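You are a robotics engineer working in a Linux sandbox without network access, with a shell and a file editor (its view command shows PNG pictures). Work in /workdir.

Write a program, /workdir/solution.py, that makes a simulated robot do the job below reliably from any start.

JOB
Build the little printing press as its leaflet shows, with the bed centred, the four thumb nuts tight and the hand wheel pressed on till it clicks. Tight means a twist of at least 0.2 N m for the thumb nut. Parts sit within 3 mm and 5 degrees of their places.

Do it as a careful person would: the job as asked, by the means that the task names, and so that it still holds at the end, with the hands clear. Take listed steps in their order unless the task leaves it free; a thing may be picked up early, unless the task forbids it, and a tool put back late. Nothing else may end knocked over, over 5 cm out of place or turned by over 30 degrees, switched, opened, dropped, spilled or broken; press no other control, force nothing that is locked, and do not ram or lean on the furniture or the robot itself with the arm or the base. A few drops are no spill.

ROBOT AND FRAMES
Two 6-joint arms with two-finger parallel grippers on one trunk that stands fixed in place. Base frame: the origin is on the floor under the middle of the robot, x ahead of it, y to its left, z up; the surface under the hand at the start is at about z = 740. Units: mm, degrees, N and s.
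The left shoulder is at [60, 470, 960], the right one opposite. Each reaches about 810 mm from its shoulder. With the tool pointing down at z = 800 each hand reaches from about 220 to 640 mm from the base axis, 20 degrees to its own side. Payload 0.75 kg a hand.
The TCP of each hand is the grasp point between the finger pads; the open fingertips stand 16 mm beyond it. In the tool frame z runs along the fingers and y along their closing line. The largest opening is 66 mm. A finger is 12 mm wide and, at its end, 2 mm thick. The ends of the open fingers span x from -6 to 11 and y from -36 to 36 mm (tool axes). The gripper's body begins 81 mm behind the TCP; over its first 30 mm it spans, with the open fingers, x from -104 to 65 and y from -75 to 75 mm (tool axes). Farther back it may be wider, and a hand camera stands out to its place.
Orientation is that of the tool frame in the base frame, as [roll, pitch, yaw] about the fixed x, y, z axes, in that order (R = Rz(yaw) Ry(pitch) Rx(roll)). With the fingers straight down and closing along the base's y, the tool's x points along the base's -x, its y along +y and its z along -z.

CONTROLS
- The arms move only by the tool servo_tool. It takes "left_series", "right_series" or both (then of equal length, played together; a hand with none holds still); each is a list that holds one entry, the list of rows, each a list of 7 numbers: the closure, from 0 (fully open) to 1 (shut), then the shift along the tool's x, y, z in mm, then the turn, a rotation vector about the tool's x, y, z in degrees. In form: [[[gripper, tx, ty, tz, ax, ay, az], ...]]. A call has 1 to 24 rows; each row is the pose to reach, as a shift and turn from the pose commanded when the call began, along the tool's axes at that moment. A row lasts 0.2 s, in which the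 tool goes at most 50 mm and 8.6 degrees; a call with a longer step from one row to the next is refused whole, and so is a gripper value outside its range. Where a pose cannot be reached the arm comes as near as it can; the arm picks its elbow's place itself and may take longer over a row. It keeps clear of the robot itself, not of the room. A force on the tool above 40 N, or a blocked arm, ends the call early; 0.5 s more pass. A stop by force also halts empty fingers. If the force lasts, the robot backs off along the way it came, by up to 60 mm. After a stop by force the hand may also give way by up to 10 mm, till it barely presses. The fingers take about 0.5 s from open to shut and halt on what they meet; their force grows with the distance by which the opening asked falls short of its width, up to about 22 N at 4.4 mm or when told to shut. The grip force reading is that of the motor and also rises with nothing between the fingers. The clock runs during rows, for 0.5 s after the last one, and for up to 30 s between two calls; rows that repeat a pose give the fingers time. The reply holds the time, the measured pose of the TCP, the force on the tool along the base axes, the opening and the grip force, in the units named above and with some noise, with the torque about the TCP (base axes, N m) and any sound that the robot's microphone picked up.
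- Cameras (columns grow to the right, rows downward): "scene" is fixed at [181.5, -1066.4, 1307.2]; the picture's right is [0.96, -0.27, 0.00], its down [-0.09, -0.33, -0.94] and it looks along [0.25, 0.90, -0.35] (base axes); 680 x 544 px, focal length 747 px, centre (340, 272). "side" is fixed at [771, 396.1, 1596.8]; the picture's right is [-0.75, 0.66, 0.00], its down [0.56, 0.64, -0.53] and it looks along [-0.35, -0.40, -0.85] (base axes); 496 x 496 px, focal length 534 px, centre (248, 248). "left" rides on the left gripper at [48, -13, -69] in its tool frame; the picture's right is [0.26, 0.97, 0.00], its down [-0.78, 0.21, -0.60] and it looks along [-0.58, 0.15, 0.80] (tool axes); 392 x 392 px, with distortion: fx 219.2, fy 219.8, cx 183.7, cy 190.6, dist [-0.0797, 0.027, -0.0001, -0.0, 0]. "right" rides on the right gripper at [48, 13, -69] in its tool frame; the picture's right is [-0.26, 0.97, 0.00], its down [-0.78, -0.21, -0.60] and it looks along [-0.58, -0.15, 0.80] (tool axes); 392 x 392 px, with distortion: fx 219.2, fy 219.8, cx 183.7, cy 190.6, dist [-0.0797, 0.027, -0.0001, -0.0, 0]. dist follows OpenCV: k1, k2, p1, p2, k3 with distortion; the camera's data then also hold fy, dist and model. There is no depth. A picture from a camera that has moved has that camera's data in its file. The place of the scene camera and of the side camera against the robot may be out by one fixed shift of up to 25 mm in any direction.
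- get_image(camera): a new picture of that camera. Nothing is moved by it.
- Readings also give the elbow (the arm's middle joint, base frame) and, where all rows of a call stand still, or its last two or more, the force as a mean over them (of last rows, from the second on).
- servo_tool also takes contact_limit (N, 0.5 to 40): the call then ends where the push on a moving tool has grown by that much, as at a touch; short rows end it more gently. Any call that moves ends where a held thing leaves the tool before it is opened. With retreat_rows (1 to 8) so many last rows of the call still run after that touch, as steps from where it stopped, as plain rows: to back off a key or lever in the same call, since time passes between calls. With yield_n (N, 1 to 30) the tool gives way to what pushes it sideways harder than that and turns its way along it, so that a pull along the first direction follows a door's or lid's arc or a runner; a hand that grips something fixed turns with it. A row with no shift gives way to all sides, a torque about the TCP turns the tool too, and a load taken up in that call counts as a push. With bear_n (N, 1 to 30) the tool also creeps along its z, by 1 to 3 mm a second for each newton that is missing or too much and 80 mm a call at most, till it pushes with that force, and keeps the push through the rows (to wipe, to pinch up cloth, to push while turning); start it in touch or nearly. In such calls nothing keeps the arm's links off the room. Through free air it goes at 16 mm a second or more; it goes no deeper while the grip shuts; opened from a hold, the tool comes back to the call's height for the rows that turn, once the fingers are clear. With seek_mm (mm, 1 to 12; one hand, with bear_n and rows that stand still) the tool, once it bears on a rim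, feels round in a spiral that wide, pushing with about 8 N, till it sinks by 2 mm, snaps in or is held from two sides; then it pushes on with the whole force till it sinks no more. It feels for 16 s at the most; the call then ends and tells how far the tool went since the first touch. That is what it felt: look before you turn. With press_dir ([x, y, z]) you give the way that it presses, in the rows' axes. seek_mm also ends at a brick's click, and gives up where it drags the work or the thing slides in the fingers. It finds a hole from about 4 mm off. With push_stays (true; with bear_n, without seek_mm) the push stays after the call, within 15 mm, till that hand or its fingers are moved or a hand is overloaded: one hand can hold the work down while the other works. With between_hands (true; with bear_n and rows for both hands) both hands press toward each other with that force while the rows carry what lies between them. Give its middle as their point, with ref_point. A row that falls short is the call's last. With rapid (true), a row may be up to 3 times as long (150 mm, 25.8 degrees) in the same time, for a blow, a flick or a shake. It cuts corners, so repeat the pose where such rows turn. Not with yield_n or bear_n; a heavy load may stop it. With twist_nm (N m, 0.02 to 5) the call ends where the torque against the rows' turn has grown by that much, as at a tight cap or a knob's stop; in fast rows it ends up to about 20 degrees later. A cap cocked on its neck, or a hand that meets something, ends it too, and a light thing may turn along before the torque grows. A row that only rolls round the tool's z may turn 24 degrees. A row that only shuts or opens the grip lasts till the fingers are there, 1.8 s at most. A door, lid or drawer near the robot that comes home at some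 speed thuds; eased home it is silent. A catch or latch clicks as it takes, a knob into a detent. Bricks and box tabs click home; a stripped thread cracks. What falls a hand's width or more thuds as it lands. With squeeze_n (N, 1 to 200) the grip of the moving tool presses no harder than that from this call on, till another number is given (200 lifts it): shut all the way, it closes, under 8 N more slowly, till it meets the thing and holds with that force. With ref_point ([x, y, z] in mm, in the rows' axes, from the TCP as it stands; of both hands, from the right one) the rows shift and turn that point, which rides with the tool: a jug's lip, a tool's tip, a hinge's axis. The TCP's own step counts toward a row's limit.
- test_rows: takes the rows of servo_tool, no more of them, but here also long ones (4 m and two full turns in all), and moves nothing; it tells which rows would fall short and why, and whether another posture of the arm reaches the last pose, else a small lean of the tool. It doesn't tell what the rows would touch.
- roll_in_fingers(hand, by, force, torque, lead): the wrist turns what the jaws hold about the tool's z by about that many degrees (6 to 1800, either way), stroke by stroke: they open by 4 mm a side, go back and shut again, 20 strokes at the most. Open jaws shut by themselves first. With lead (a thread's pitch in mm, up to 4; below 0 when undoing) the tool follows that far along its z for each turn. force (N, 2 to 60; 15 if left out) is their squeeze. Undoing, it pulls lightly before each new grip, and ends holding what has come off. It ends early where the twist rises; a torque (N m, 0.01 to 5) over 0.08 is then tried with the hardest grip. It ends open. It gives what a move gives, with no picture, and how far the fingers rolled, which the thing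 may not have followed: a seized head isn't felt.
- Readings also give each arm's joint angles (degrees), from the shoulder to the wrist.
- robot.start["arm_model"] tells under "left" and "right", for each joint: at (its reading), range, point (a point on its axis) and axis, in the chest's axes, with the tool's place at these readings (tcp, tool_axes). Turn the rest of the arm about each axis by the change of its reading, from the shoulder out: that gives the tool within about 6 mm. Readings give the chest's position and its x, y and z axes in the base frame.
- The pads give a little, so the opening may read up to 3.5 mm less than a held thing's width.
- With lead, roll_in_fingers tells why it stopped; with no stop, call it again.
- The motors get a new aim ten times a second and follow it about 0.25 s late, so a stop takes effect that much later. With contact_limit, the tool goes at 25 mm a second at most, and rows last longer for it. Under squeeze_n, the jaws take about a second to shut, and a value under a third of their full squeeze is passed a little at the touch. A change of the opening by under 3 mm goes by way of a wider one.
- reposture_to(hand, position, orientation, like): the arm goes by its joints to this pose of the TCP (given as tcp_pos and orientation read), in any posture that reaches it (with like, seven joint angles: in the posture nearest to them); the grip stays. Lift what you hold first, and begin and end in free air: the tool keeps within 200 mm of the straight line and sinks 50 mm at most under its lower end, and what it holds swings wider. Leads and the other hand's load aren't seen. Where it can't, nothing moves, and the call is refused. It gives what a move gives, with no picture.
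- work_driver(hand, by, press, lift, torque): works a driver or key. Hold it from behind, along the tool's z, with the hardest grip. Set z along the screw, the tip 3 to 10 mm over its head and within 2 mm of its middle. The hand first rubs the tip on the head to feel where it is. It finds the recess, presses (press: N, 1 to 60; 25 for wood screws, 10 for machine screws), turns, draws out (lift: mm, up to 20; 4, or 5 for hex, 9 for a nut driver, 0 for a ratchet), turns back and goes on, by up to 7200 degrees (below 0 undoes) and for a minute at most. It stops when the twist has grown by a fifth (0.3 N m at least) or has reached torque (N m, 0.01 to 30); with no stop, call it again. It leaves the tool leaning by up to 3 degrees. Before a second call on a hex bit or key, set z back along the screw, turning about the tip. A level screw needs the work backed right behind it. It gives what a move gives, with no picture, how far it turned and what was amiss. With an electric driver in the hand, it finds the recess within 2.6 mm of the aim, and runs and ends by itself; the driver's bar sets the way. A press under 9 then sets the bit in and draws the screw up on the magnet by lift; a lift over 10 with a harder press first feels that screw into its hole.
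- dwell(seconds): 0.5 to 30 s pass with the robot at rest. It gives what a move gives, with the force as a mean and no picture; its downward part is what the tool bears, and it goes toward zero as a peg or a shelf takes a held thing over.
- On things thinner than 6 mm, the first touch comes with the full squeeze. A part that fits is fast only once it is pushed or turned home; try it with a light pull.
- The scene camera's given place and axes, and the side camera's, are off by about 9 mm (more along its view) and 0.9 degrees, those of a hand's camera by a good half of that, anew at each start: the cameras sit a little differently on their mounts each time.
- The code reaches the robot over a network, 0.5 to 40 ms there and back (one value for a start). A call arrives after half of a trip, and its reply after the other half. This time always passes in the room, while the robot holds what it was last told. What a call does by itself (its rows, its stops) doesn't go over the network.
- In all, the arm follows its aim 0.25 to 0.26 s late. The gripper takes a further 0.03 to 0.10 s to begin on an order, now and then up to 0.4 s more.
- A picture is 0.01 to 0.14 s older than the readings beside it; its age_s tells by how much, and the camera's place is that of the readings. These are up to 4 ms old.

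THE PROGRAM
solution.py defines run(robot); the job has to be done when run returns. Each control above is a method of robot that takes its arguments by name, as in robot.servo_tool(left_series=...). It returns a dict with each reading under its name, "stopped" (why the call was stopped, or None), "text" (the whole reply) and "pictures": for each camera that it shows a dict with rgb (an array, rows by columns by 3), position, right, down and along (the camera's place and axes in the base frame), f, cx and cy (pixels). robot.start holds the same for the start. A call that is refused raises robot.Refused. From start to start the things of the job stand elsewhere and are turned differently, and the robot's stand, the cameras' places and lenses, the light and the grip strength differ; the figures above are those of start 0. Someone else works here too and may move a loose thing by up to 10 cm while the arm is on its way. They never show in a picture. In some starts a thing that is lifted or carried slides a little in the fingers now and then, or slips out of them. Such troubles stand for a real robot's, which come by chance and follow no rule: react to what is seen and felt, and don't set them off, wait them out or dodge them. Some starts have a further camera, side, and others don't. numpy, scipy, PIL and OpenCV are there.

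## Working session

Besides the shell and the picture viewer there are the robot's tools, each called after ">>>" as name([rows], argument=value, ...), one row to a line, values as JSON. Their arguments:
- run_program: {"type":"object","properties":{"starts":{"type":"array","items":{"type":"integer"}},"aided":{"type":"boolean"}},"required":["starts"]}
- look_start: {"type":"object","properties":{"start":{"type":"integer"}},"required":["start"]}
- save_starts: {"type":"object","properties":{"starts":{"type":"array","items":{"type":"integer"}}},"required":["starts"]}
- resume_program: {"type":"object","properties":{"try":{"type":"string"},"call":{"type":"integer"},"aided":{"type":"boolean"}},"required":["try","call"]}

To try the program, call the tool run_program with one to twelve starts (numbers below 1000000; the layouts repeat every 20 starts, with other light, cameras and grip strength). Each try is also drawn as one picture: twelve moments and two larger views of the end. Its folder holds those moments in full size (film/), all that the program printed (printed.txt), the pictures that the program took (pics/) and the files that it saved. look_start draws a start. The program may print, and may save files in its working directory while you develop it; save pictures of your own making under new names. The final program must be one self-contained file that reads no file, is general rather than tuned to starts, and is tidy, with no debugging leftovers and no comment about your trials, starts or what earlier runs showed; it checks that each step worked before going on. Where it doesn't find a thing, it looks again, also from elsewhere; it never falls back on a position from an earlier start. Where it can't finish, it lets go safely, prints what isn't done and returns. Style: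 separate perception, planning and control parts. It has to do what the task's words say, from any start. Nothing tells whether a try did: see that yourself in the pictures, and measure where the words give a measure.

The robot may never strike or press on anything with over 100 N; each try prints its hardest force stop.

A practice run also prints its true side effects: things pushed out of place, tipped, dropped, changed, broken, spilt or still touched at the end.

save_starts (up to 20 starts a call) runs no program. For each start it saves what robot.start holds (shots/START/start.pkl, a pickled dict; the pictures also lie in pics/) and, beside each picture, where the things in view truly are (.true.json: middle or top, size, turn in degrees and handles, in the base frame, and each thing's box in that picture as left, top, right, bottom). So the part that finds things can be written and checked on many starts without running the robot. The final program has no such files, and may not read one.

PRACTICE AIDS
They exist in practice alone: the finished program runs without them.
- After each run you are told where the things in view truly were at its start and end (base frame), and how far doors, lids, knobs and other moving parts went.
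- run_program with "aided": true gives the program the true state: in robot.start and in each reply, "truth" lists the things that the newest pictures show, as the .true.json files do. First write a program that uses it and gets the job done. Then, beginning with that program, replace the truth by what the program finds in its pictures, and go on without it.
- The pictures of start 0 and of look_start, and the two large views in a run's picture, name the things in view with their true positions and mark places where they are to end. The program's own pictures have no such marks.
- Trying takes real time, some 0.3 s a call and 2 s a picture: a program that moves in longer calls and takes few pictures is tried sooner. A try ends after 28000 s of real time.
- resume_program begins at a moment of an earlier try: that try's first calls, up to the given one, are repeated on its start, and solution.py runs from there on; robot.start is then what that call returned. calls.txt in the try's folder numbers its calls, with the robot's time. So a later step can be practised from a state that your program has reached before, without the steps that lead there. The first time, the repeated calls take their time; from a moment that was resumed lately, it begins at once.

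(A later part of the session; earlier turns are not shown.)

```bash
cd /workdir && cat src/e_hand.py
```

```text
# ======================================================================================================
# Control: looking, taking and putting
# ======================================================================================================

# Hand poses (x, y, z, yaw, pitch) from which the left camera sees its half of the table; the right mirrors them.
VIEWS = ((340, 110, 930, -15, -5), (450, 110, 930, -20, 0), (545, 150, 905, -8, 5), (550, 260, 915, 0, 0),
         (480, 310, 920, 0, -5), (340, 300, 930, 0, -10))
MORE_VIEWS = ((260, 40, 950, -20, -10), (400, 20, 930, -50, 5), (250, 200, 930, 0, -15), (520, 420, 920, 10, 0),
              (380, 430, 930, 10, -5), (230, 360, 930, 0, -15), (600, 200, 880, -15, 18))
PARK = (230, 380, 980, 0, 10)
SLIP = (4, 0.2, 4, 0.4, 6, 0.4)                 # how a held part may have moved, in the tool's axes
UNGUIDED = ("black roller", "bed", "silver roller")       # nothing leads these to their places
THREAD_PITCH, WRIST_END = 1.25, 165
TIGHT = 0.32                                    # N m as read: the twist asked for, and the wrist's own friction
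PECKS = [(0, 0), (0, 0)] + [(r * np.cos(a), r * np.sin(a)) for r, n in ((1.3, 5), (2.6, 9))
                            for a in np.linspace(0, 2 * np.pi, n, endpoint=False)]


def mirrored(hand, x, y, z, yaw, pitch):
    return pose((x, SIDE[hand] * y, z), downward(SIDE[hand] * yaw, pitch))


def other(hand):
    return HANDS[hand == "left"]


def nearest_hands(place):
    return HANDS if place[1] > 0 else HANDS[::-1]


class Worker:
    """The skills that the leaflet's steps are made of."""

    def __init__(self, robot):
        self.scene = Scene(robot.start)
        self.planner = Planner(self.scene)
        self.rig = Rig(robot, self.scene.linkages)
        self.arms = self.rig.arms
        self.parked = dict.fromkeys(HANDS, False)
        self.asides = {hand: np.zeros(2) for hand in HANDS}     # how far off the studs have been found

    @property
    def base(self):
        return self.scene.find("base")[0]

    def load(self, hand):
        return next((thing for thing in self.scene.things if thing.holder == hand), None)

    def look(self, hand, doubted=None):
        doubted, load = dict(doubted or {}), self.load(hand)
        if load:
            doubted[load] = outer_spreads(load.local, *SLIP)
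            self.scene.loosen(load, doubted[load] / 100)
        self.scene.observe(hand, self.rig.robot.get_image(camera=hand)["pictures"][hand], doubted)
        if load:
            load.unseen = 0 if load.fit else load.unseen + 1

    def lose(self, thing):
        """Notes that a thing has fallen, somewhere below where it was."""
        frame = self.scene.frame(thing)
        note("DROPPED", thing, frame[:3, 3])
        self.scene.put(thing, None, pose((*frame[:2, 3], TABLE + STANDING[thing.kind]), frame[:3, :3]), np.eye(6))
        thing.lost = True

    def park(self, hand):
        if not self.parked[hand]:
            self.arms[hand].sweep(self.planner.route(hand, mirrored(hand, *PARK), self.load(hand)), 40)
            self.parked[hand] = True

    def travel(self, hand, target, alone=True, lowest=TABLE):
        if alone:
            self.park(other(hand))
        self.parked[hand] = False
        self.arms[hand].sweep(self.planner.route(hand, target, self.load(hand), lowest))

    def rise(self, hand, height):
        arm = self.arms[hand]
        way = Z if self.load(hand) else exit_way(arm.tool)
        arm.line(self.planner.within_reach(hand, shifted(arm.tool, way * height)), free=False)

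    def survey(self):
        for hand in HANDS:
            for view in VIEWS:
                self.travel(hand, mirrored(hand, *view))
                self.look(hand)
        for kind in self.scene.missing():
            self.search(kind)

    def search(self, kind):
        """Looks till all of a kind are known: where a picture hints at one, where one last was, then everywhere."""
        scene, tried = self.scene, []
        lasts = [scene.frame(thing)[:3, 3] for thing in scene.strayed(kind)]
        views = [(hand, mirrored(hand, *view)) for hand in HANDS for view in MORE_VIEWS + VIEWS]
        if lasts:
            views.sort(key=lambda view: np.linalg.norm(apply(view[1], (-25, 0, 150))[:2] - lasts[0][:2]))
        while views and kind in scene.missing():
            hints = [place for _, hinted, place in sorted(scene.hints, key=lambda hint: -hint[0]) if hinted == kind]
            places = [place for place in hints + lasts if all(np.linalg.norm((place - old)[:2]) > 30 for old in tried)]
            if places and len(tried) < 8:
                tried.append(places[0])
                tour = [(hand, tool) for hand in nearest_hands(places[0]) for tool in self.planner.lookouts(hand, places[0])][:3]
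            else:
                tour = [views.pop(0)]
            for hand, tool in tour:
                if kind in scene.missing():
                    self.peer(hand, tool)
        if len(scene.find(kind)) < COUNTS[kind] and len(LIES[kind]) > 1:
            scene.add(kind).lost = True         # from now on it is looked for in any way of lying

    def peer(self, hand, tool):
        self.arms[hand].closure = 0.0
        try:
            self.travel(hand, tool, lowest=890)
        except Trouble:
            return
        self.look(hand)

    def sight_base(self, hand):
        """Looks at the base, from other places too if it is hidden or has moved; tells whether it has stayed."""
        start, before = self.arms[hand].tool, self.scene.frame(self.base)
        shifts = [(0, 0, 0), (-30, 90, 20), (-30, -90, 20), (40, 70, 40), (40, -70, 40)]
        for tried, shift in enumerate(shifts + shifts):
            if tried:
                self.travel(hand, shifted(start, shift), lowest=900)
            self.base.lost |= tried == 4
            self.look(hand)
            signs = [thing.fit for thing in self.scene.riders(self.base) if thing.fit and thing.fit.convincing(0.14)]
            if self.base.fit or len(signs) > 1 or any(fit.support > 0.85 and fit.length > 80 for fit in signs):
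                return not tried and np.abs(offset(before, self.scene.frame(self.base))).max() < 6
        self.base.lost = True
        raise Trouble("the base is not where it was")

    def miss(self, thing):
        """Notes that a thing does not show where it should; it may have been moved or knocked over."""
        self.scene.hand_over(thing, None)
        thing.lost = True

    def take(self, hand, thing, goals, final=False):
        """Grips a thing by a grasp that suits one of the goals; returns the frame at which it is to be put."""
        arm, scene = self.arms[hand], self.scene
        for _ in range(4):
            plan, expected = self.planner.transfer(hand, thing, goals, final), scene.frame(thing)
            if plan is None:
                raise Trouble(f"the {hand} hand has no grasp for the {thing}")
            grasp, tool = plan.grasp, plan.turn @ plan.grasp.tool
            arm.closure = 0.0
            way = exit_way(expected @ tool)
            self.travel(hand, shifted(expected @ tool, way * 55))
            self.look(hand)
            if not thing.fit:
                self.miss(thing)
                raise Trouble(f"the {thing} is not where it was")
            change = np.abs(offset(expected, scene.frame(thing)))
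            if change[3:].max() > 90:
                raise Trouble(f"the {thing} lies the other way up")
            if change.max() < 8:
                break
        arm.closure = max(1 - (grasp.width + 2 * grasp.room) / OPENING, 0)
        expected = scene.frame(thing)
        arm.line(shifted(expected @ tool, way * 28))
        self.look(hand)
        if thing.lost or np.abs(offset(expected, scene.frame(thing))).max() > 12:
            raise Trouble(f"the {thing} is no longer where it was")
        target, slack = scene.frame(thing) @ tool, min(1.5, grasp.room / 3)
        if arm.settle(shifted(target, way * 26), (slack, slack, 4, 2, 2, 2), TIP) > 2:
            raise Trouble(f"the fingers do not line up with the {thing}")
        if arm.line(target, 5) or arm.settle(target, (1.5, 1.5, 1.2, 2, 2, 2), TIP, 2) > 3.5:
            raise Trouble(f"the fingers do not get down about the {thing}")
        if arm.grip(0, squeeze_n=200):
            arm.grip(0)
        note("pick", hand, thing, scene.frame(thing)[:3, 3], "tilt", round(np.degrees(np.arccos(-target[2, 2]))), grasp.width, arm.linkage.width, self.rig.reply["clock"])
        if not grasp.width - 5 < arm.linkage.width < grasp.width + (6 if "roller" in thing.kind else 3.5):
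            self.miss(thing)
            raise Trouble(f"the fingers did not close on the {thing}")
        local = inverse(arm.tool) @ scene.frame(thing) @ plan.turn
        local[:3, :3] = rot(np.cross(local[:3, :3] @ grasp.tool[:3, 1], Y) / RAD) @ local[:3, :3]
        local[1, 3] = inverse(grasp.tool)[1, 3]
        scene.put(thing, hand, local, outer_spreads(local, 2, 0.3, 1.5, 0.5, 2, 0.5))
        thing.grasp, thing.unseen, arm.held = grasp, 0, min(arm.linkage.width, grasp.width)
        return plan.goal

    def pick(self, hand, thing, goals, final=False):
        goal = self.take(hand, thing, goals, final)
        self.rise(hand, 35)
        self.look(hand)
        return goal

    def release(self, hand, thing, holder, local, cov):
        """Lets go of a thing that stands at a pose in its new holder, and draws the hand up."""
        self.arms[hand].grip(thing.grasp.width + 2 * HOLDS[thing.kind].ease)
        self.scene.put(thing, holder, local, cov)
        self.rise(hand, 40)

    def set_down(self, hand, thing, frame):
        """Stands the held thing on the table."""
        arm, scene = self.arms[hand], self.scene
        self.travel(hand, shifted(frame, Z * 35) @ inverse(thing.local))
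        self.look(hand)
        arm.line(shifted(frame, Z * 8) @ inverse(thing.local))
        arm.settle(shifted(frame, Z * 6) @ inverse(thing.local), (6, 6, 2, 2, 2, 6), thing.local[:3, 3], 2)
        arm.line(shifted(frame, Z * -1.5) @ inverse(thing.local), 3, free=False)
        frame = pose((*scene.frame(thing)[:2, 3], frame[2, 3]), frame[:3, :3])
        self.release(hand, thing, None, frame, outer_spreads(frame, 3, 3, 0.2, 0.2, 0.2, 3))
        self.look(hand)

    def shift(self, thing, hands, wish, avoid=()):
        """Moves a loose thing to a free place near the wished-for one, and stands it upright there. One that cannot be
        righted in one go is stood on its end, or else moved as it lies. Tells whether any of this could be done."""
        planner, up = self.planner, self.scene.frame(thing)[2, :3]
        lies = [AXES] + [lie for lie in [max(LIES[thing.kind], key=lambda lie: lie[2] @ up)] if lie is not AXES]
        if thing.kind in BLOCKS and abs(up[1]) < 0.7 and len(lies) > 1:
            lies.insert(1, rot(ON_END))
        for (stage, lie), hand in itertools.product(enumerate(lies), hands):
            for frames in planner.free_places(hand, thing, lie, wish, avoid):
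                if stage and planner.transfer(hand, thing, frames):
                    goals = planner.free_places(hand, thing, lies[stage - 1], frames[0][:2, 3], avoid)[0]
                    frames = [frame for frame in frames if planner.transfer(hand, thing, goals, frame=frame)]
                elif stage:
                    continue
                if frames and planner.transfer(hand, thing, frames):
                    self.set_down(hand, thing, self.pick(hand, thing, frames))
                    return True
        return False

    def aim(self, thing, seat, height, aside=(0, 0)):
        """The tool's pose that brings the held thing to a height on its way into its seat."""
        return self.scene.frame(self.base) @ shifted(seat.local, seat.way @ (*aside, height)) @ inverse(thing.local)

    def astray(self, thing, seat):
        """A thing's shift and turn from its seat, in the axes of its way in."""
        frame = inverse(self.scene.frame(self.base)) @ self.scene.frame(thing)
        return np.r_[(frame[:3, 3] - seat.local[:3, 3]) @ seat.way, rotvec(frame @ inverse(seat.local)) @ seat.way]

    def approach(self, hand, thing, seat):
        """Brings the held thing to the start of its way in, with the base in sight."""
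        for attempt in range(3):
            self.travel(hand, shifted(self.aim(thing, seat, seat.entry + 12), Z * seat.drop))
            if attempt == 2 or self.sight_base(hand):
                break
        self.arms[hand].line(self.aim(thing, seat, seat.entry + 12))
        self.look(hand)

    def hover(self, hand, thing, seat, aside):
        """Lines the held thing up just short of its first touch."""
        arm, along = self.arms[hand], self.scene.frame(self.base)[:3, :3] @ seat.way[:, 2]
        foot = apply(thing.local, seat.way[:, 2] @ seat.local[:3, :3] * -min(STANDING[thing.kind], 20))
        arm.line(self.aim(thing, seat, seat.entry + 6, aside), 3)
        arm.settle(self.aim(thing, seat, seat.entry + 3.5, aside), (*(0.5 + np.abs(along)), 1, 1, 0.7), foot)

    def insert(self, hand, thing, seat, height):
        """Feels for the way in, and slides the thing along it to a height short of its seat."""
        self.approach(hand, thing, seat)
        on_studs = thing.kind in ("saddle", "spacer", "clamp", "nut")
        for peck in PECKS:
            if thing.unseen > 1:
                raise Trouble(f"the {thing} has shifted in the fingers")
            middle = self.asides[hand] * on_studs
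            aside = middle + np.multiply(peck, thing.kind not in UNGUIDED)
            self.hover(hand, thing, seat, aside)
            note("peck", thing, np.round(aside, 1), self.astray(thing, seat))
            if self.slide(hand, thing, seat, height, aside, middle) or self.rig.snapped:
                self.asides[hand] += on_studs * 0.4 * (self.astray(thing, seat)[:2].clip(-1.5, 1.5) - self.asides[hand])
                return
            self.arms[hand].line(self.aim(thing, seat, seat.entry + 14, aside), 5, free=False)
            if not self.sight_base(hand):
                self.approach(hand, thing, seat)
        raise Trouble(f"the {thing} does not go in")

    def slide(self, hand, thing, seat, height, aside, middle):
        """Slides the thing in, easing it past the ledge where a stud's thread ends; false if it does not go in."""
        arm, lag, catches = self.arms[hand], None, 0
        ledge = THREAD_END + STANDING[thing.kind] - seat.local[2, 3]
        goal = seat.entry - 1.5
        while catches < 7:
            stopped = arm.line(self.aim(thing, seat, goal - (lag or 0), aside), 4, free=False)
            *astray, level = self.astray(thing, seat)[:3]
            note("   slide", round(goal, 1), lag and round(lag, 1), self.astray(thing, seat), self.rig.reply[hand + "_force"])
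            caught = lag is not None and level > goal + 2.2
            if level < height + (3.5 if caught else 0.3):
                return thing.kind not in UNGUIDED or np.abs(astray).max() < 1.8
            if stopped == "out of reach":
                raise Trouble(f"the {hand} arm cannot bring the {thing} to its place")
            if caught and level > seat.entry - 4.5:
                return False
            if caught:
                catches += 1
                aside = middle + np.array(PECKS[catches]) * 0.7 - 0.4 * (astray - middle)
                arm.line(self.aim(thing, seat, level + 7, aside), 3, free=False)
                goal = level - 4.5
                continue
            lag = np.clip((lag or 0) + level - goal, -1, 3.5)
            aside = aside - 0.6 * np.array(astray) if thing.kind in UNGUIDED else (aside + astray) / 2 if level < ledge - 2.5 else aside
            stride = 4.5 if level > seat.entry - 4.5 else 20
            goal = max(min(height - 1, level - 4), level - stride, min(ledge, level) - 4.5 if level > ledge - 2 else -np.inf)
        return False

    def around(self, hand, nut, height, aside=0.0):
        """The tool's pose, upright and rolled as it is, with the fingers about a nut or that much above it."""
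        axes = self.arms[hand].tool[:3, :3]
        axes = rot(np.cross(axes[:, 2], -Z) / RAD) @ axes
        return pose(self.scene.frame(nut)[:3, 3] + Z * (height + HOLDS["nut"].tip) - axes @ (aside, 0, TIP[2]), axes)

    def regrip(self, hand, nut, twist, aside):
        """Opens the fingers, rolls the wrist back, and takes a nut on its stud anew."""
        arm = self.arms[hand]
        arm.grip(42)
        arm.anchor()
        arm.roll(twist)
        self.look(hand)
        target = self.around(hand, nut, -1.2, aside)
        if arm.tool[2, 3] > target[2, 3] + 4:
            arm.line(target, 6)
        arm.settle(target, (1.2, 1.2, 1.4, 1.5, 1.5, 20), TIP, 3)
        arm.grip(0, squeeze_n=200)
        if not 21 < arm.linkage.width < 29:
            if not nut.fit and arm.linkage.width < 12:
                self.lose(nut)
            raise Trouble("the fingers did not close on the nut")

    def stroke(self, hand, nut, seat):
        """Turns a nut as far as the wrist goes, slowly where its seat may be near; tells whether it met resistance."""
        arm = self.arms[hand]
        start = arm.twist
        clear = start + (self.astray(nut, seat)[2] - 3.6) / THREAD_PITCH * 360
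        stopped = clear > start + 30 and arm.roll(min(clear, WRIST_END), twist_nm=0.2)
        while not stopped and arm.twist < WRIST_END - 8:
            stopped = arm.roll(min(arm.twist + 180, WRIST_END), 8, twist_nm=0.15)
        nut.local = shifted(nut.local, Z * (start - arm.twist) / 360 * THREAD_PITCH)
        self.scene.loosen(nut, spreads(0, 0, 0.5, 0, 0, 0))
        self.scene.loosen(self.base, spreads(0.5, 0.5, 0, 0, 0, 0.3) * (16 if stopped else 1))
        note("   stroke", round(start), round(arm.twist), self.astray(nut, seat)[:3], self.rig.reply[hand + "_moment"][2], arm.linkage.width, (stopped or "")[:60])
        if arm.linkage.width < 21:
            raise Trouble("the fingers slid off the nut")
        return bool(stopped)

    def wring(self, hand):
        """Turns a seated nut on by a few degrees at a time; returns the greatest twist that it took."""
        arm, twists = self.arms[hand], []
        for twist in arm.twist + np.arange(3, 22, 3):
            arm.roll(twist, 1.5)
            twists.append(self.rig.reply[hand + "_moment"][2])
            if twists[-1] > TIGHT + 0.08:
                break
        note("   wring", twists, self.rig.reply.get("heard"))
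        arm.roll(arm.twist)
        self.scene.loosen(self.base, spreads(2, 2, 0, 0, 0, 1.5))
        return max(twists)

    def screw_down(self, hand, nut, seat):
        """Runs a nut down its stud stroke by stroke, and tightens it."""
        arm, seated, tries = self.arms[hand], False, 0
        if np.linalg.norm(apply(arm.tool, TIP) - self.scene.frame(nut)[:3, 3]) > 50:
            place = self.scene.frame(nut)[:3, 3]
            self.travel(hand, pose(place + Z * 60, downward(heading(place - arm.linkage.shoulder) / 2)))
            self.sight_base(hand)
        for _ in range(18):
            self.regrip(hand, nut, -30 if seated else -WRIST_END, 2.5 if seated else 1)
            if not seated:
                seated = self.stroke(hand, nut, seat)
                continue
            twist, tries = self.wring(hand), tries + 1
            if twist > TIGHT - 0.02 * (tries - 1):
                arm.grip(42)
                self.rise(hand, 40)
                self.look(hand)
                note("tight", twist, self.astray(nut, seat), self.rig.reply["clock"])
                if self.astray(nut, seat)[2] > 4.5:
                    raise Trouble("a nut binds before it is down")
                return
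            seated = twist > 0.2
        raise Trouble("a nut does not get tight")

    def press_on(self, hand, wheel, seat):
        """Presses the wheel on, harder and harder till it clicks, and then draws the roller back to its middle."""
        arm, outward = self.arms[hand], self.scene.frame(self.base)[:3, :3] @ seat.way[:, 2]
        for force in (3, 5, 7, 8.5, 10, 12):
            if self.rig.snapped or self.astray(wheel, seat)[2] < -7:
                break
            self.rig.play({arm: [arm.straining(-outward * force, wheel.local[:3, 3])] * 3})
            note("   press", force, self.astray(wheel, seat), self.rig.reply[hand + "_force"], self.rig.reply.get("heard"))
        self.rig.play({arm: [arm.straining(outward * 0, wheel.local[:3, 3])]})
        self.scene.loosen(self.base, spreads(2, 2, 0, 0, 0, 1.5))
        for _ in range(4):
            self.look(hand)
            level = self.astray(wheel, seat)[2]
            note("   pressed", self.astray(wheel, seat), self.rig.snapped)
            if not self.rig.snapped or abs(level) < 1:
                return
            arm.line(shifted(arm.tool, outward * -level.clip(-3, 3)), free=False)
```

```bash
cd /workdir && cat src/a_core.py
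```

```text
"""Builds the little printing press with two arms and their hand cameras.

The file has four parts: geometry and the kit's drawings, perception (a filter that fits the drawings to
the pictures and calibrates the arms as it goes), planning (reach, clearance, free places) and control
(moves, grasps and the leaflet's steps). Lengths are in mm, angles in degrees, poses are 4 x 4 matrices.
"""
import collections
import functools
import itertools
import re

import cv2
import numpy as np
from scipy.spatial import ConvexHull
from scipy.spatial.transform import Rotation

HANDS = ("left", "right")
TABLE = 740.0
RAD = np.pi / 180
AXES = np.eye(3)
X, Y, Z = AXES


class Trouble(Exception):
    """A step did not work out."""


class Missing(Trouble):
    """A part is nowhere to be seen."""


# ======================================================================================================
# Geometry
# ======================================================================================================

def rot(vector):
    return cv2.Rodrigues(np.asarray(vector, float) * RAD)[0]


def rotvec(matrix):
    return Rotation.from_matrix(matrix[:3, :3]).as_rotvec(degrees=True)


def pose(position=(0, 0, 0), axes=AXES):
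    result = np.eye(4)
    result[:3, :3], result[:3, 3] = axes, position
    return result


def inverse(frame):
    return pose(-frame[:3, :3].T @ frame[:3, 3], frame[:3, :3].T)


def apply(frame, points):
    return np.asarray(points, float) @ frame[:3, :3].T + frame[:3, 3]


def nudged(frame, step):
    """The frame shifted and turned by a six-vector along its own axes."""
    return frame @ pose(step[:3], rot(step[3:]))


def offset(start, end):
    """The six-vector that nudges start onto end."""
    between = inverse(start) @ end
    return np.r_[between[:3, 3], rotvec(between)]


def shifted(frame, shift):
    return pose(frame[:3, 3] + shift, frame[:3, :3])


def carried(inner):
    """Maps a small nudge of a frame to the nudge of a frame that rides in it at the pose inner."""
    back = inner[:3, :3].T
    result = np.zeros((6, 6))
    result[:3, :3] = result[3:, 3:] = back
    result[:3, 3:] = back @ np.cross(AXES, inner[:3, 3]).T * RAD
    return result


def unit(vectors):
    return vectors / (np.linalg.norm(vectors, axis=-1, keepdims=True) + 1e-12)


def heading(vector):
    return np.degrees(np.arctan2(vector[1], vector[0]))


def wrapped(angle, period=360):
    return (angle + period / 2) % period - period / 2


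def read_pose(reply, hand):
    axes = Rotation.from_euler("xyz", reply[hand + "_orientation"], degrees=True).as_matrix()
    return pose(reply[hand + "_tcp_pos"], axes)


def downward(yaw=0.0, pitch=0.0, roll=0.0):
    """Tool axes with the fingers down; pitch swings their tips forward, away from the camera."""
    return rot(Z * yaw) @ rot(X * roll) @ rot(Y * -pitch) @ np.diag([-1.0, 1, -1])


class Solid:
    """A convex body, kept as its corners and its face planes."""

    def __init__(self, corners):
        self.corners = np.array(corners, float)
        self.planes = np.unique(ConvexHull(self.corners).equations.round(6), axis=0)

    def distance(self, points):
        return (points @ self.planes[:, :3].T + self.planes[:, 3]).max(-1)

    def blocks(self, eye, points, margin):
        """Whether the body, grown by margin, stands between the eye and each point."""
        height = self.planes[:, :3] @ eye + self.planes[:, 3] - margin
        slope = (points - eye) @ self.planes[:, :3].T
        slope[np.abs(slope) < 1e-9] = 1e-9
        reach = -height / slope
        return np.where(slope < 0, reach, 0).max(1).clip(0) < np.where(slope > 0, reach, 1).min(1).clip(None, 1)


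class Body:
    """Several solids, for quick clearance checks."""

    def __init__(self, solids):
        self.corners, self.planes = np.vstack([s.corners for s in solids]), np.vstack([s.planes for s in solids])
        self.firsts = np.cumsum([0] + [len(solid.planes) for solid in solids[:-1]])

    def distance(self, points):
        return np.maximum.reduceat(self.planes[:, :3] @ points.T + self.planes[:, 3:], self.firsts).min()


def cuboid(low, high):
    return Solid(list(itertools.product(*zip(low, high))))


PALE = ("white", "cream")       # colours that show on top faces only: in shade they look like the table


class Shape:
    """A drawing of a thing: its solids, its sharp edges and its round sides, sampled every few mm."""

    def __init__(self, colour, step=2.5):
        self.colour, self.step, self.solids = colour, step, []
        self.spin = 0.0                    # how far lobes may be turned about y without that being of any account
        self.edges = np.zeros((0, 13))     # point, tangent, the two faces' normals, trust
        self.sides = np.zeros((0, 8))      # point on the axis, axis, radius, trust

    def line(self, start, end, face, other, trust=1.0):
        start, end = np.array(start, float), np.array(end, float)
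        length = np.linalg.norm(end - start)
        along = (end - start) / length
        margin = min(1.5, length / 2)
        rows = [[*(start + s * along), *along, *face, *other, trust]
                for s in np.linspace(margin, length - margin, max(1, int(length / self.step)))]
        self.edges = np.vstack([self.edges, rows])

    def groove(self, level, half_width, radius):
        """A half-round groove along x in the top or bottom face."""
        normal, angles = np.sign(level) * Z, np.linspace(0, np.pi, 10)[:, None]
        for side in (-1, 1):
            self.line((-half_width, side * radius, level), (half_width, side * radius, level), normal, normal, 0.8)
            arc = (side * half_width, 0, level) + radius * (np.cos(angles) * Y - np.sin(angles) * normal)
            for start, end in zip(arc[:-1], arc[1:]):
                self.line(start, end, side * X, side * X)

    def box(self, low, high, without=None):
        middle, half, first = np.add(low, high) / 2, np.subtract(high, low) / 2, len(self.edges)
        for i, a, b in itertools.product(range(3), (-1, 1), (-1, 1)):
            along, face, other = AXES[i], a * AXES[i - 1], b * AXES[i - 2]
            centre = middle + (face + other) * half
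            self.line(centre - along * half, centre + along * half, face, other)
        if without:
            self.edges = self.edges[[i < first or not without(*e[:3]) for i, e in enumerate(self.edges)]]
        self.solids.append(cuboid(low, high))
        return self

    def ring(self, centre, axis, radius, face, rim, trust=1.0):
        """A circle on a face: the rim of a cylinder, or the mouth of a hole."""
        count = max(14, int(8 * radius / self.step))
        spokes = self.spokes(axis, count)
        normal = np.tile(face * AXES[axis], (count, 1))
        self.edges = np.vstack([self.edges, np.c_[centre + radius * spokes, np.cross(AXES[axis], spokes), normal,
                                                  spokes if rim else normal, np.full(count, trust)]])
        return self

    def cylinder(self, centre, axis, radius, low, high, trust=1.0, rims=(1, 1)):
        centre, along = np.array(centre, float), AXES[axis]
        for share, level, face in zip(rims, (low, high), (-1, 1)):
            if share:
                self.ring(centre + level * along, axis, radius, face, True, trust * share)
        levels = np.linspace(low + 1.5, high - 1.5, max(1, int((high - low) / self.step)))
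        self.sides = np.vstack([self.sides, [[*(centre + s * along), *along, radius, trust] for s in levels]])
        self.solids.append(Solid([centre + s * along + radius * u for s in (low, high) for u in self.spokes(axis, 16)]))
        return self

    @staticmethod
    def spokes(axis, count):
        angles = np.linspace(0, 2 * np.pi, count, endpoint=False)[:, None]
        return np.cos(angles) * AXES[axis - 2] + np.sin(angles) * AXES[axis - 1]

    def body(self):
        return Body(self.solids)

    def skeleton(self):
        """Points spread over the surface, for clearance checks."""
        rounds = [self.sides[::2, :3] + self.sides[::2, 6:7] * np.cross(self.sides[::2, 3:6], s * u)
                  for u in AXES for s in (-1, 1)]
        return np.vstack([self.edges[::2, :3], *(solid.corners for solid in self.solids), *rounds])

    def outline(self, frame, up):
        """Rows of point, tangent, outward direction, trust and whether the colour may end there. The shape's frame
        and the way up are given in the axes of the camera that sees it."""
        e, eye, up = self.edges, inverse(frame)[:3, 3], up @ frame[:3, :3]
        view = unit(eye - e[:, :3])
        first, second = (e[:, 6:9] * view).sum(1), (e[:, 9:12] * view).sum(1)
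        silhouette = np.minimum(first, second) < 0.025
        brim = (np.abs((e[:, 6:9] - e[:, 9:12]) @ up) > 0.9) & (self.colour in PALE)
        outward = e[:, 6:9] + e[:, 9:12]
        trust = e[:, 12] * np.where(outward @ up < -0.9, 0.4, 1)
        outward -= np.outer(outward @ up * (brim & ~silhouette), up)
        rows = [np.c_[e[:, :6], outward, trust, silhouette | brim][np.maximum(first, second) > 0.025]]
        centre, axis, radius = self.sides[:, :3], self.sides[:, 3:6], self.sides[:, 6:7]
        view = eye - centre
        view -= axis * (view * axis).sum(1, keepdims=True)
        lean = np.minimum(radius / (np.linalg.norm(view, axis=1, keepdims=True) + 1e-9), 0.99)
        for sign in (-1, 1):
            normal = lean * unit(view) + sign * np.sqrt(1 - lean ** 2) * np.cross(axis, unit(view))
            rows.append(np.c_[centre + radius * normal, axis, normal, self.sides[:, 7], np.ones(len(centre))])
        return np.vstack(rows)


# ======================================================================================================
# The kit, as drawn in its leaflet, and the gripper
# ======================================================================================================

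PLATE, THREAD_END, STUD_TOP, STUD_X, STUD_Y, REST_Y = 15.0, 105.0, 122.0, 60.0, 28.0, 58.0
STUDS = [(sx * STUD_X, sy * STUD_Y) for sx in (-1, 1) for sy in (-1, 1)]
AXLE_END, AXLE_COLLAR, HUB_FACE = 112.0, 98.0, 12.0


def draw_block(colour, height, grooves):
    top = height / 2
    shape = Shape(colour).box((-9.9, -39.9, -top), (9.9, 39.9, top), lambda x, y, z: abs(y) < 7.5 and np.sign(z) in grooves)
    for y, face in itertools.product((-STUD_Y, STUD_Y), (-1, 1)):
        shape.ring((0, y, face * top), 2, 4.4, face, False, 1.5 if colour == "black" else 2.5)
    for face in grooves:
        shape.groove(face * top, 9.9, 5.6)
    return shape


def draw_rest():
    shape = Shape("grey").box((-9.9, -35.9, -23), (9.9, 35.9, 17), lambda x, y, z: z > 15 and abs(y) > 30)
    for side, (low, high) in ((-1, (-35.9, -32)), (1, (32, 35.9))):
        shape.box((-9.9, low, 17), (9.9, high, 23), lambda x, y, z: z < 17.1).ring((0, side * 20, -23), 2, 3.3, -1, False)
    return shape


def draw_nut():
    shape = Shape("yellow").cylinder((0, 0, 0), 2, 13.25, -6.1, 6.1)
    return shape.ring((0, 0, 6.5), 2, 3.9, 1, False).ring((0, 0, -6.5), 2, 3.9, -1, False)


def draw_base():
    shape = Shape("green", 4).box((-80, -80, 3), (80, 80, PLATE - 1.6))
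    for x, y in STUDS:
        shape.cylinder((x, y, 0), 2, 3.95, PLATE, STUD_TOP - 1, 0.3, (0, 0))
    return shape


def draw_roller(colour, trust, long_end):
    shape = Shape(colour).cylinder((0, 0, 0), 1, 15.9, -29.8, 29.8, trust)
    shape.cylinder((0, 0, 0), 1, 9, -46.3, 46.3, 0.2).cylinder((0, 0, 0), 1, 5, -70.5, 70.5, 0.15, (1, not long_end))
    if long_end:
        shape.cylinder((0, 0, 0), 1, 6, 73, AXLE_COLLAR, 0.15)
        shape.cylinder((0, 0, 0), 1, 4.5, AXLE_COLLAR, AXLE_END - 0.5, 0.15, (0, 1))
    return shape


def draw_wheel():
    shape = Shape("yellow").cylinder((0, 0, 0), 1, 27.1, -6, 6, 0.4, (0, 0))
    rim = Shape.spokes(1, 96) * (27 + np.cos(np.arange(96) * np.pi / 4))[:, None]
    for face, (start, end) in itertools.product((-Y, Y), zip(rim, np.roll(rim, -1, 0))):
        shape.line(start + 6 * face, end + 6 * face, face, unit(np.cross(end - start, Y)), 0.6)
    shape.spin = 9.0
    return shape.cylinder((0, 0, 0), 1, 10, -HUB_FACE, -6, 1, (1, 0)).ring((0, -HUB_FACE, 0), 1, 4.5, -1, False)


# Every loose part has its origin in its middle, z up and y along its length or axle.
SHAPES = {
    "base": draw_base(),
    "saddle": draw_block("black", 24, (1,)),
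    "spacer": draw_block("white", 45, (-1, 1)),
    "clamp": draw_block("red", 22, (-1,)),
    "rest": draw_rest(),
    "bed": Shape("cream", 3).box((-29, -80, -5.6), (29, 80, 5.6)),
    "nut": draw_nut(),
    "black roller": draw_roller("black", 1, False),
    "silver roller": draw_roller("steel", 0.5, True),
    "wheel": draw_wheel(),
}
COUNTS = {"base": 1, "saddle": 2, "spacer": 2, "clamp": 2, "rest": 2, "bed": 1, "nut": 4,
          "black roller": 1, "silver roller": 1, "wheel": 1}
STANDING = {"base": 0, "saddle": 12, "spacer": 22.5, "clamp": 11, "rest": 23, "bed": 5.6, "nut": 7,
            "black roller": 21.3, "silver roller": 21.3, "wheel": 33}
ROUND = ("black roller", "silver roller", "wheel")      # these start on stands
BLOCKS = ("saddle", "spacer", "clamp", "rest")

# The ways in which a part can lie on the table, as turns from upright; half a turn about z covers all of each.
ON_END, TURNED = X * 90, Z * 180
LIES = {kind: [] for kind in SHAPES} | dict.fromkeys(BLOCKS, [Y * 90, Y * -90, Y * 180, ON_END, -ON_END])
LIES |= {"spacer": [Y * 90, ON_END], "nut": [ON_END], "wheel": [TURNED, ON_END, -ON_END], "silver roller": [TURNED]}
LIES = {kind: [AXES] + [rot(turn) for turn in turns] for kind, turns in LIES.items()}


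def resting_height(kind, axes):
    """The height of a part's middle when it lies on the table with these axes."""
    if axes[2, 2] > 0.9 and kind not in ROUND:
        return STANDING[kind]
    return 0.1 - (SHAPES[kind].body.corners @ axes[2]).min()


TIP = np.array([3.0, 0.0, 16.0])        # middle of the fingertips' ends, in the tool frame
OPENING = 66.0


@functools.lru_cache(64)
def finger_solids(width):
    blade = [(x, y, z) for z, xs, ys in ((16, (-1.9, 8), (0, 1.8)), (-25, (-16.7, 16.2), (4.1, 19.7)),
                                         (-48, (-25, 21), (6.4, 25))) for x in xs for y in ys]
    knuckle = [(x, y, z) for z, xs in ((-40, (-23, 19)), (-52, (-28, 29)), (-64, (-28, 29)), (-85, (-24, 26)))
               for x in xs for y in (6, 25)]
    return [Solid((np.array(piece) + width / 2 * Y) * (1, side, 1)) for piece in (blade, knuckle) for side in (-1, 1)]


def finger_outline(width):
    """Points on the fingers' silhouettes, their tangents, and directions that lead off the finger."""
    lines = (((7.97, 1.74, 16), (16.2, 19.7, -25), (1, 0, 0), np.linspace(0.08, 0.95, 14)),
             ((7.97, 0, 16), (-1.9, 0, 16), (0, -1, 1), np.linspace(0.25, 0.75, 5)),
             ((-1.9, 0, 16), (-23.84, 6.09, -45), (-0.2, -1, 0), np.linspace(0.08, 0.95, 20)))
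    rows = np.array([[*(np.add(a, s * np.subtract(b, a)) + width / 2 * Y), *unit(np.subtract(b, a)), *out, 1, 1]
                     for a, b, out, shares in lines for s in shares])
    return np.vstack([rows, rows * np.r_[np.tile((1, -1, 1), 3), 1, 1]])


class Linkage:
    """An arm's kinematics, with the errors by which the true arm differs from its readings."""

    JOINTS = [0, 1, 3, 4, 5, 6]
    OFFSETS, SAG, SHOULDER, LENGTHS, PLAY, MOUNT = (slice(0, 6), slice(6, 9), slice(9, 15), slice(15, 17),
                                                    slice(17, 23), slice(23, 29))
    SPREAD = np.array([0.7, 0.7, 0.7, 1.5, 2.5, 2.5, 0.3, 0.3, 0.3, 3, 3, 3, 0.2, 0.2, 0, 1, 1,
                       0.04, 0.04, 0.05, 0.08, 0.08, 0.08, 5, 5, 5, 0.35, 0.35, 0.35])
    SIZE = len(SPREAD)

    def __init__(self, start, hand):
        model = start["arm_model"][hand]
        chest = pose(start["chest position"], np.array(start["chest axes"]).T)
        self.home = np.array(model["at"])[self.JOINTS]
        self.limits = np.array(model["range"])[self.JOINTS]
        self.points = apply(chest, np.array(model["point"])[self.JOINTS])
        self.axes = unit(np.array(model["axis"])[self.JOINTS]) @ chest[:3, :3].T
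        self.tool = chest @ pose(model["tcp"], Rotation.from_matrix(np.array(model["tool_axes"]).T).as_matrix())
        self.shoulder = self.points[1]
        self.wrist = apply(inverse(self.tool), self.points[4])
        self.hand, self.errors = hand, np.zeros(self.SIZE)
        self.read(start)

    def read(self, reply):
        """Takes the joint angles, refined by the tool's finer reading, and the opening from a reply."""
        self.angles = np.array(reply[self.hand + "_joint angles"])[self.JOINTS]
        self.width = reply[self.hand + "_gripper_width"]
        self.refine(read_pose(reply, self.hand))

    def refine(self, tool):
        angles = self.solve(tool, self.angles, true=False)
        if angles is not None:
            self.angles = angles

    def links(self, angles, errors=None):
        """The tool's pose, and the joints' points and axes."""
        frame, points, axes = np.eye(4), [], []
        if errors is not None:
            frame = nudged(pose(self.shoulder), errors[self.SHOULDER]) @ pose(-self.shoulder)
        for i, (point, axis, turn) in enumerate(zip(self.points, self.axes, angles - self.home)):
            if errors is not None and i in (2, 3):
                frame = frame @ pose(unit(point - self.points[i - 1]) * errors[self.LENGTHS][i - 2])
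            points.append(frame[:3, :3] @ point + frame[:3, 3])
            axes.append(frame[:3, :3] @ axis)
            turned = rot(axis * turn)
            frame = frame @ pose(point - turned @ point, turned)
        return frame @ self.tool, np.array(points), np.array(axes)

    def true_tool(self, angles, errors=None):
        errors = self.errors if errors is None else errors
        tool, points, axes = self.links(angles)
        bent = angles + errors[self.OFFSETS] + errors[self.PLAY]
        for sag, joint, arm, usual in zip(errors[self.SAG], (1, 2, 4), (500, 350, 200), (1, 1, 0)):
            lever = (points[4] + tool[:3, 3]) / 2 - points[joint]
            bent[joint] += sag * (2 * (lever[0] * axes[joint, 1] - lever[1] * axes[joint, 0]) / arm - 2 * usual)
        return self.links(bent, errors)[0]

    def jacobian(self, angles):
        """The tool's shift and turn, in base axes, for a degree of each joint."""
        tool, points, axes = self.links(angles)
        return np.vstack([np.cross(axes, tool[:3, 3] - points).T * RAD, axes.T])

    def solve(self, target, angles, true=True):
        """The joint readings near the given ones that bring the tool to the target, or None."""
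        angles = np.array(angles, float)
        for _ in range(30):
            tool = self.true_tool(angles) if true else self.links(angles)[0]
            miss = np.r_[target[:3, 3] - tool[:3, 3], rotvec(target[:3, :3] @ tool[:3, :3].T)]
            if np.abs(miss).max() < 0.003:
                return angles
            step = np.linalg.lstsq(self.jacobian(angles), miss, rcond=1e-6)[0]
            angles += step * min(1, 25 / np.abs(step).max())
            angles[2] = max(angles[2], 14)
        return None

    def stretch(self, tool):
        """How far the wrist is from the shoulder with the tool at this pose."""
        return np.linalg.norm(apply(tool, self.wrist) - self.shoulder)

    def sensitivity(self, angles):
        """The nudge of the true tool for a unit of each error."""
        tool = self.true_tool(angles)
        result = np.zeros((6, self.SIZE))
        for i in range(self.PLAY.start):
            result[:, i] = offset(tool, self.true_tool(angles, self.errors + 0.01 * np.eye(self.SIZE)[i])) / 0.01
        result[:, self.PLAY] = result[:, self.OFFSETS]
        return result
```

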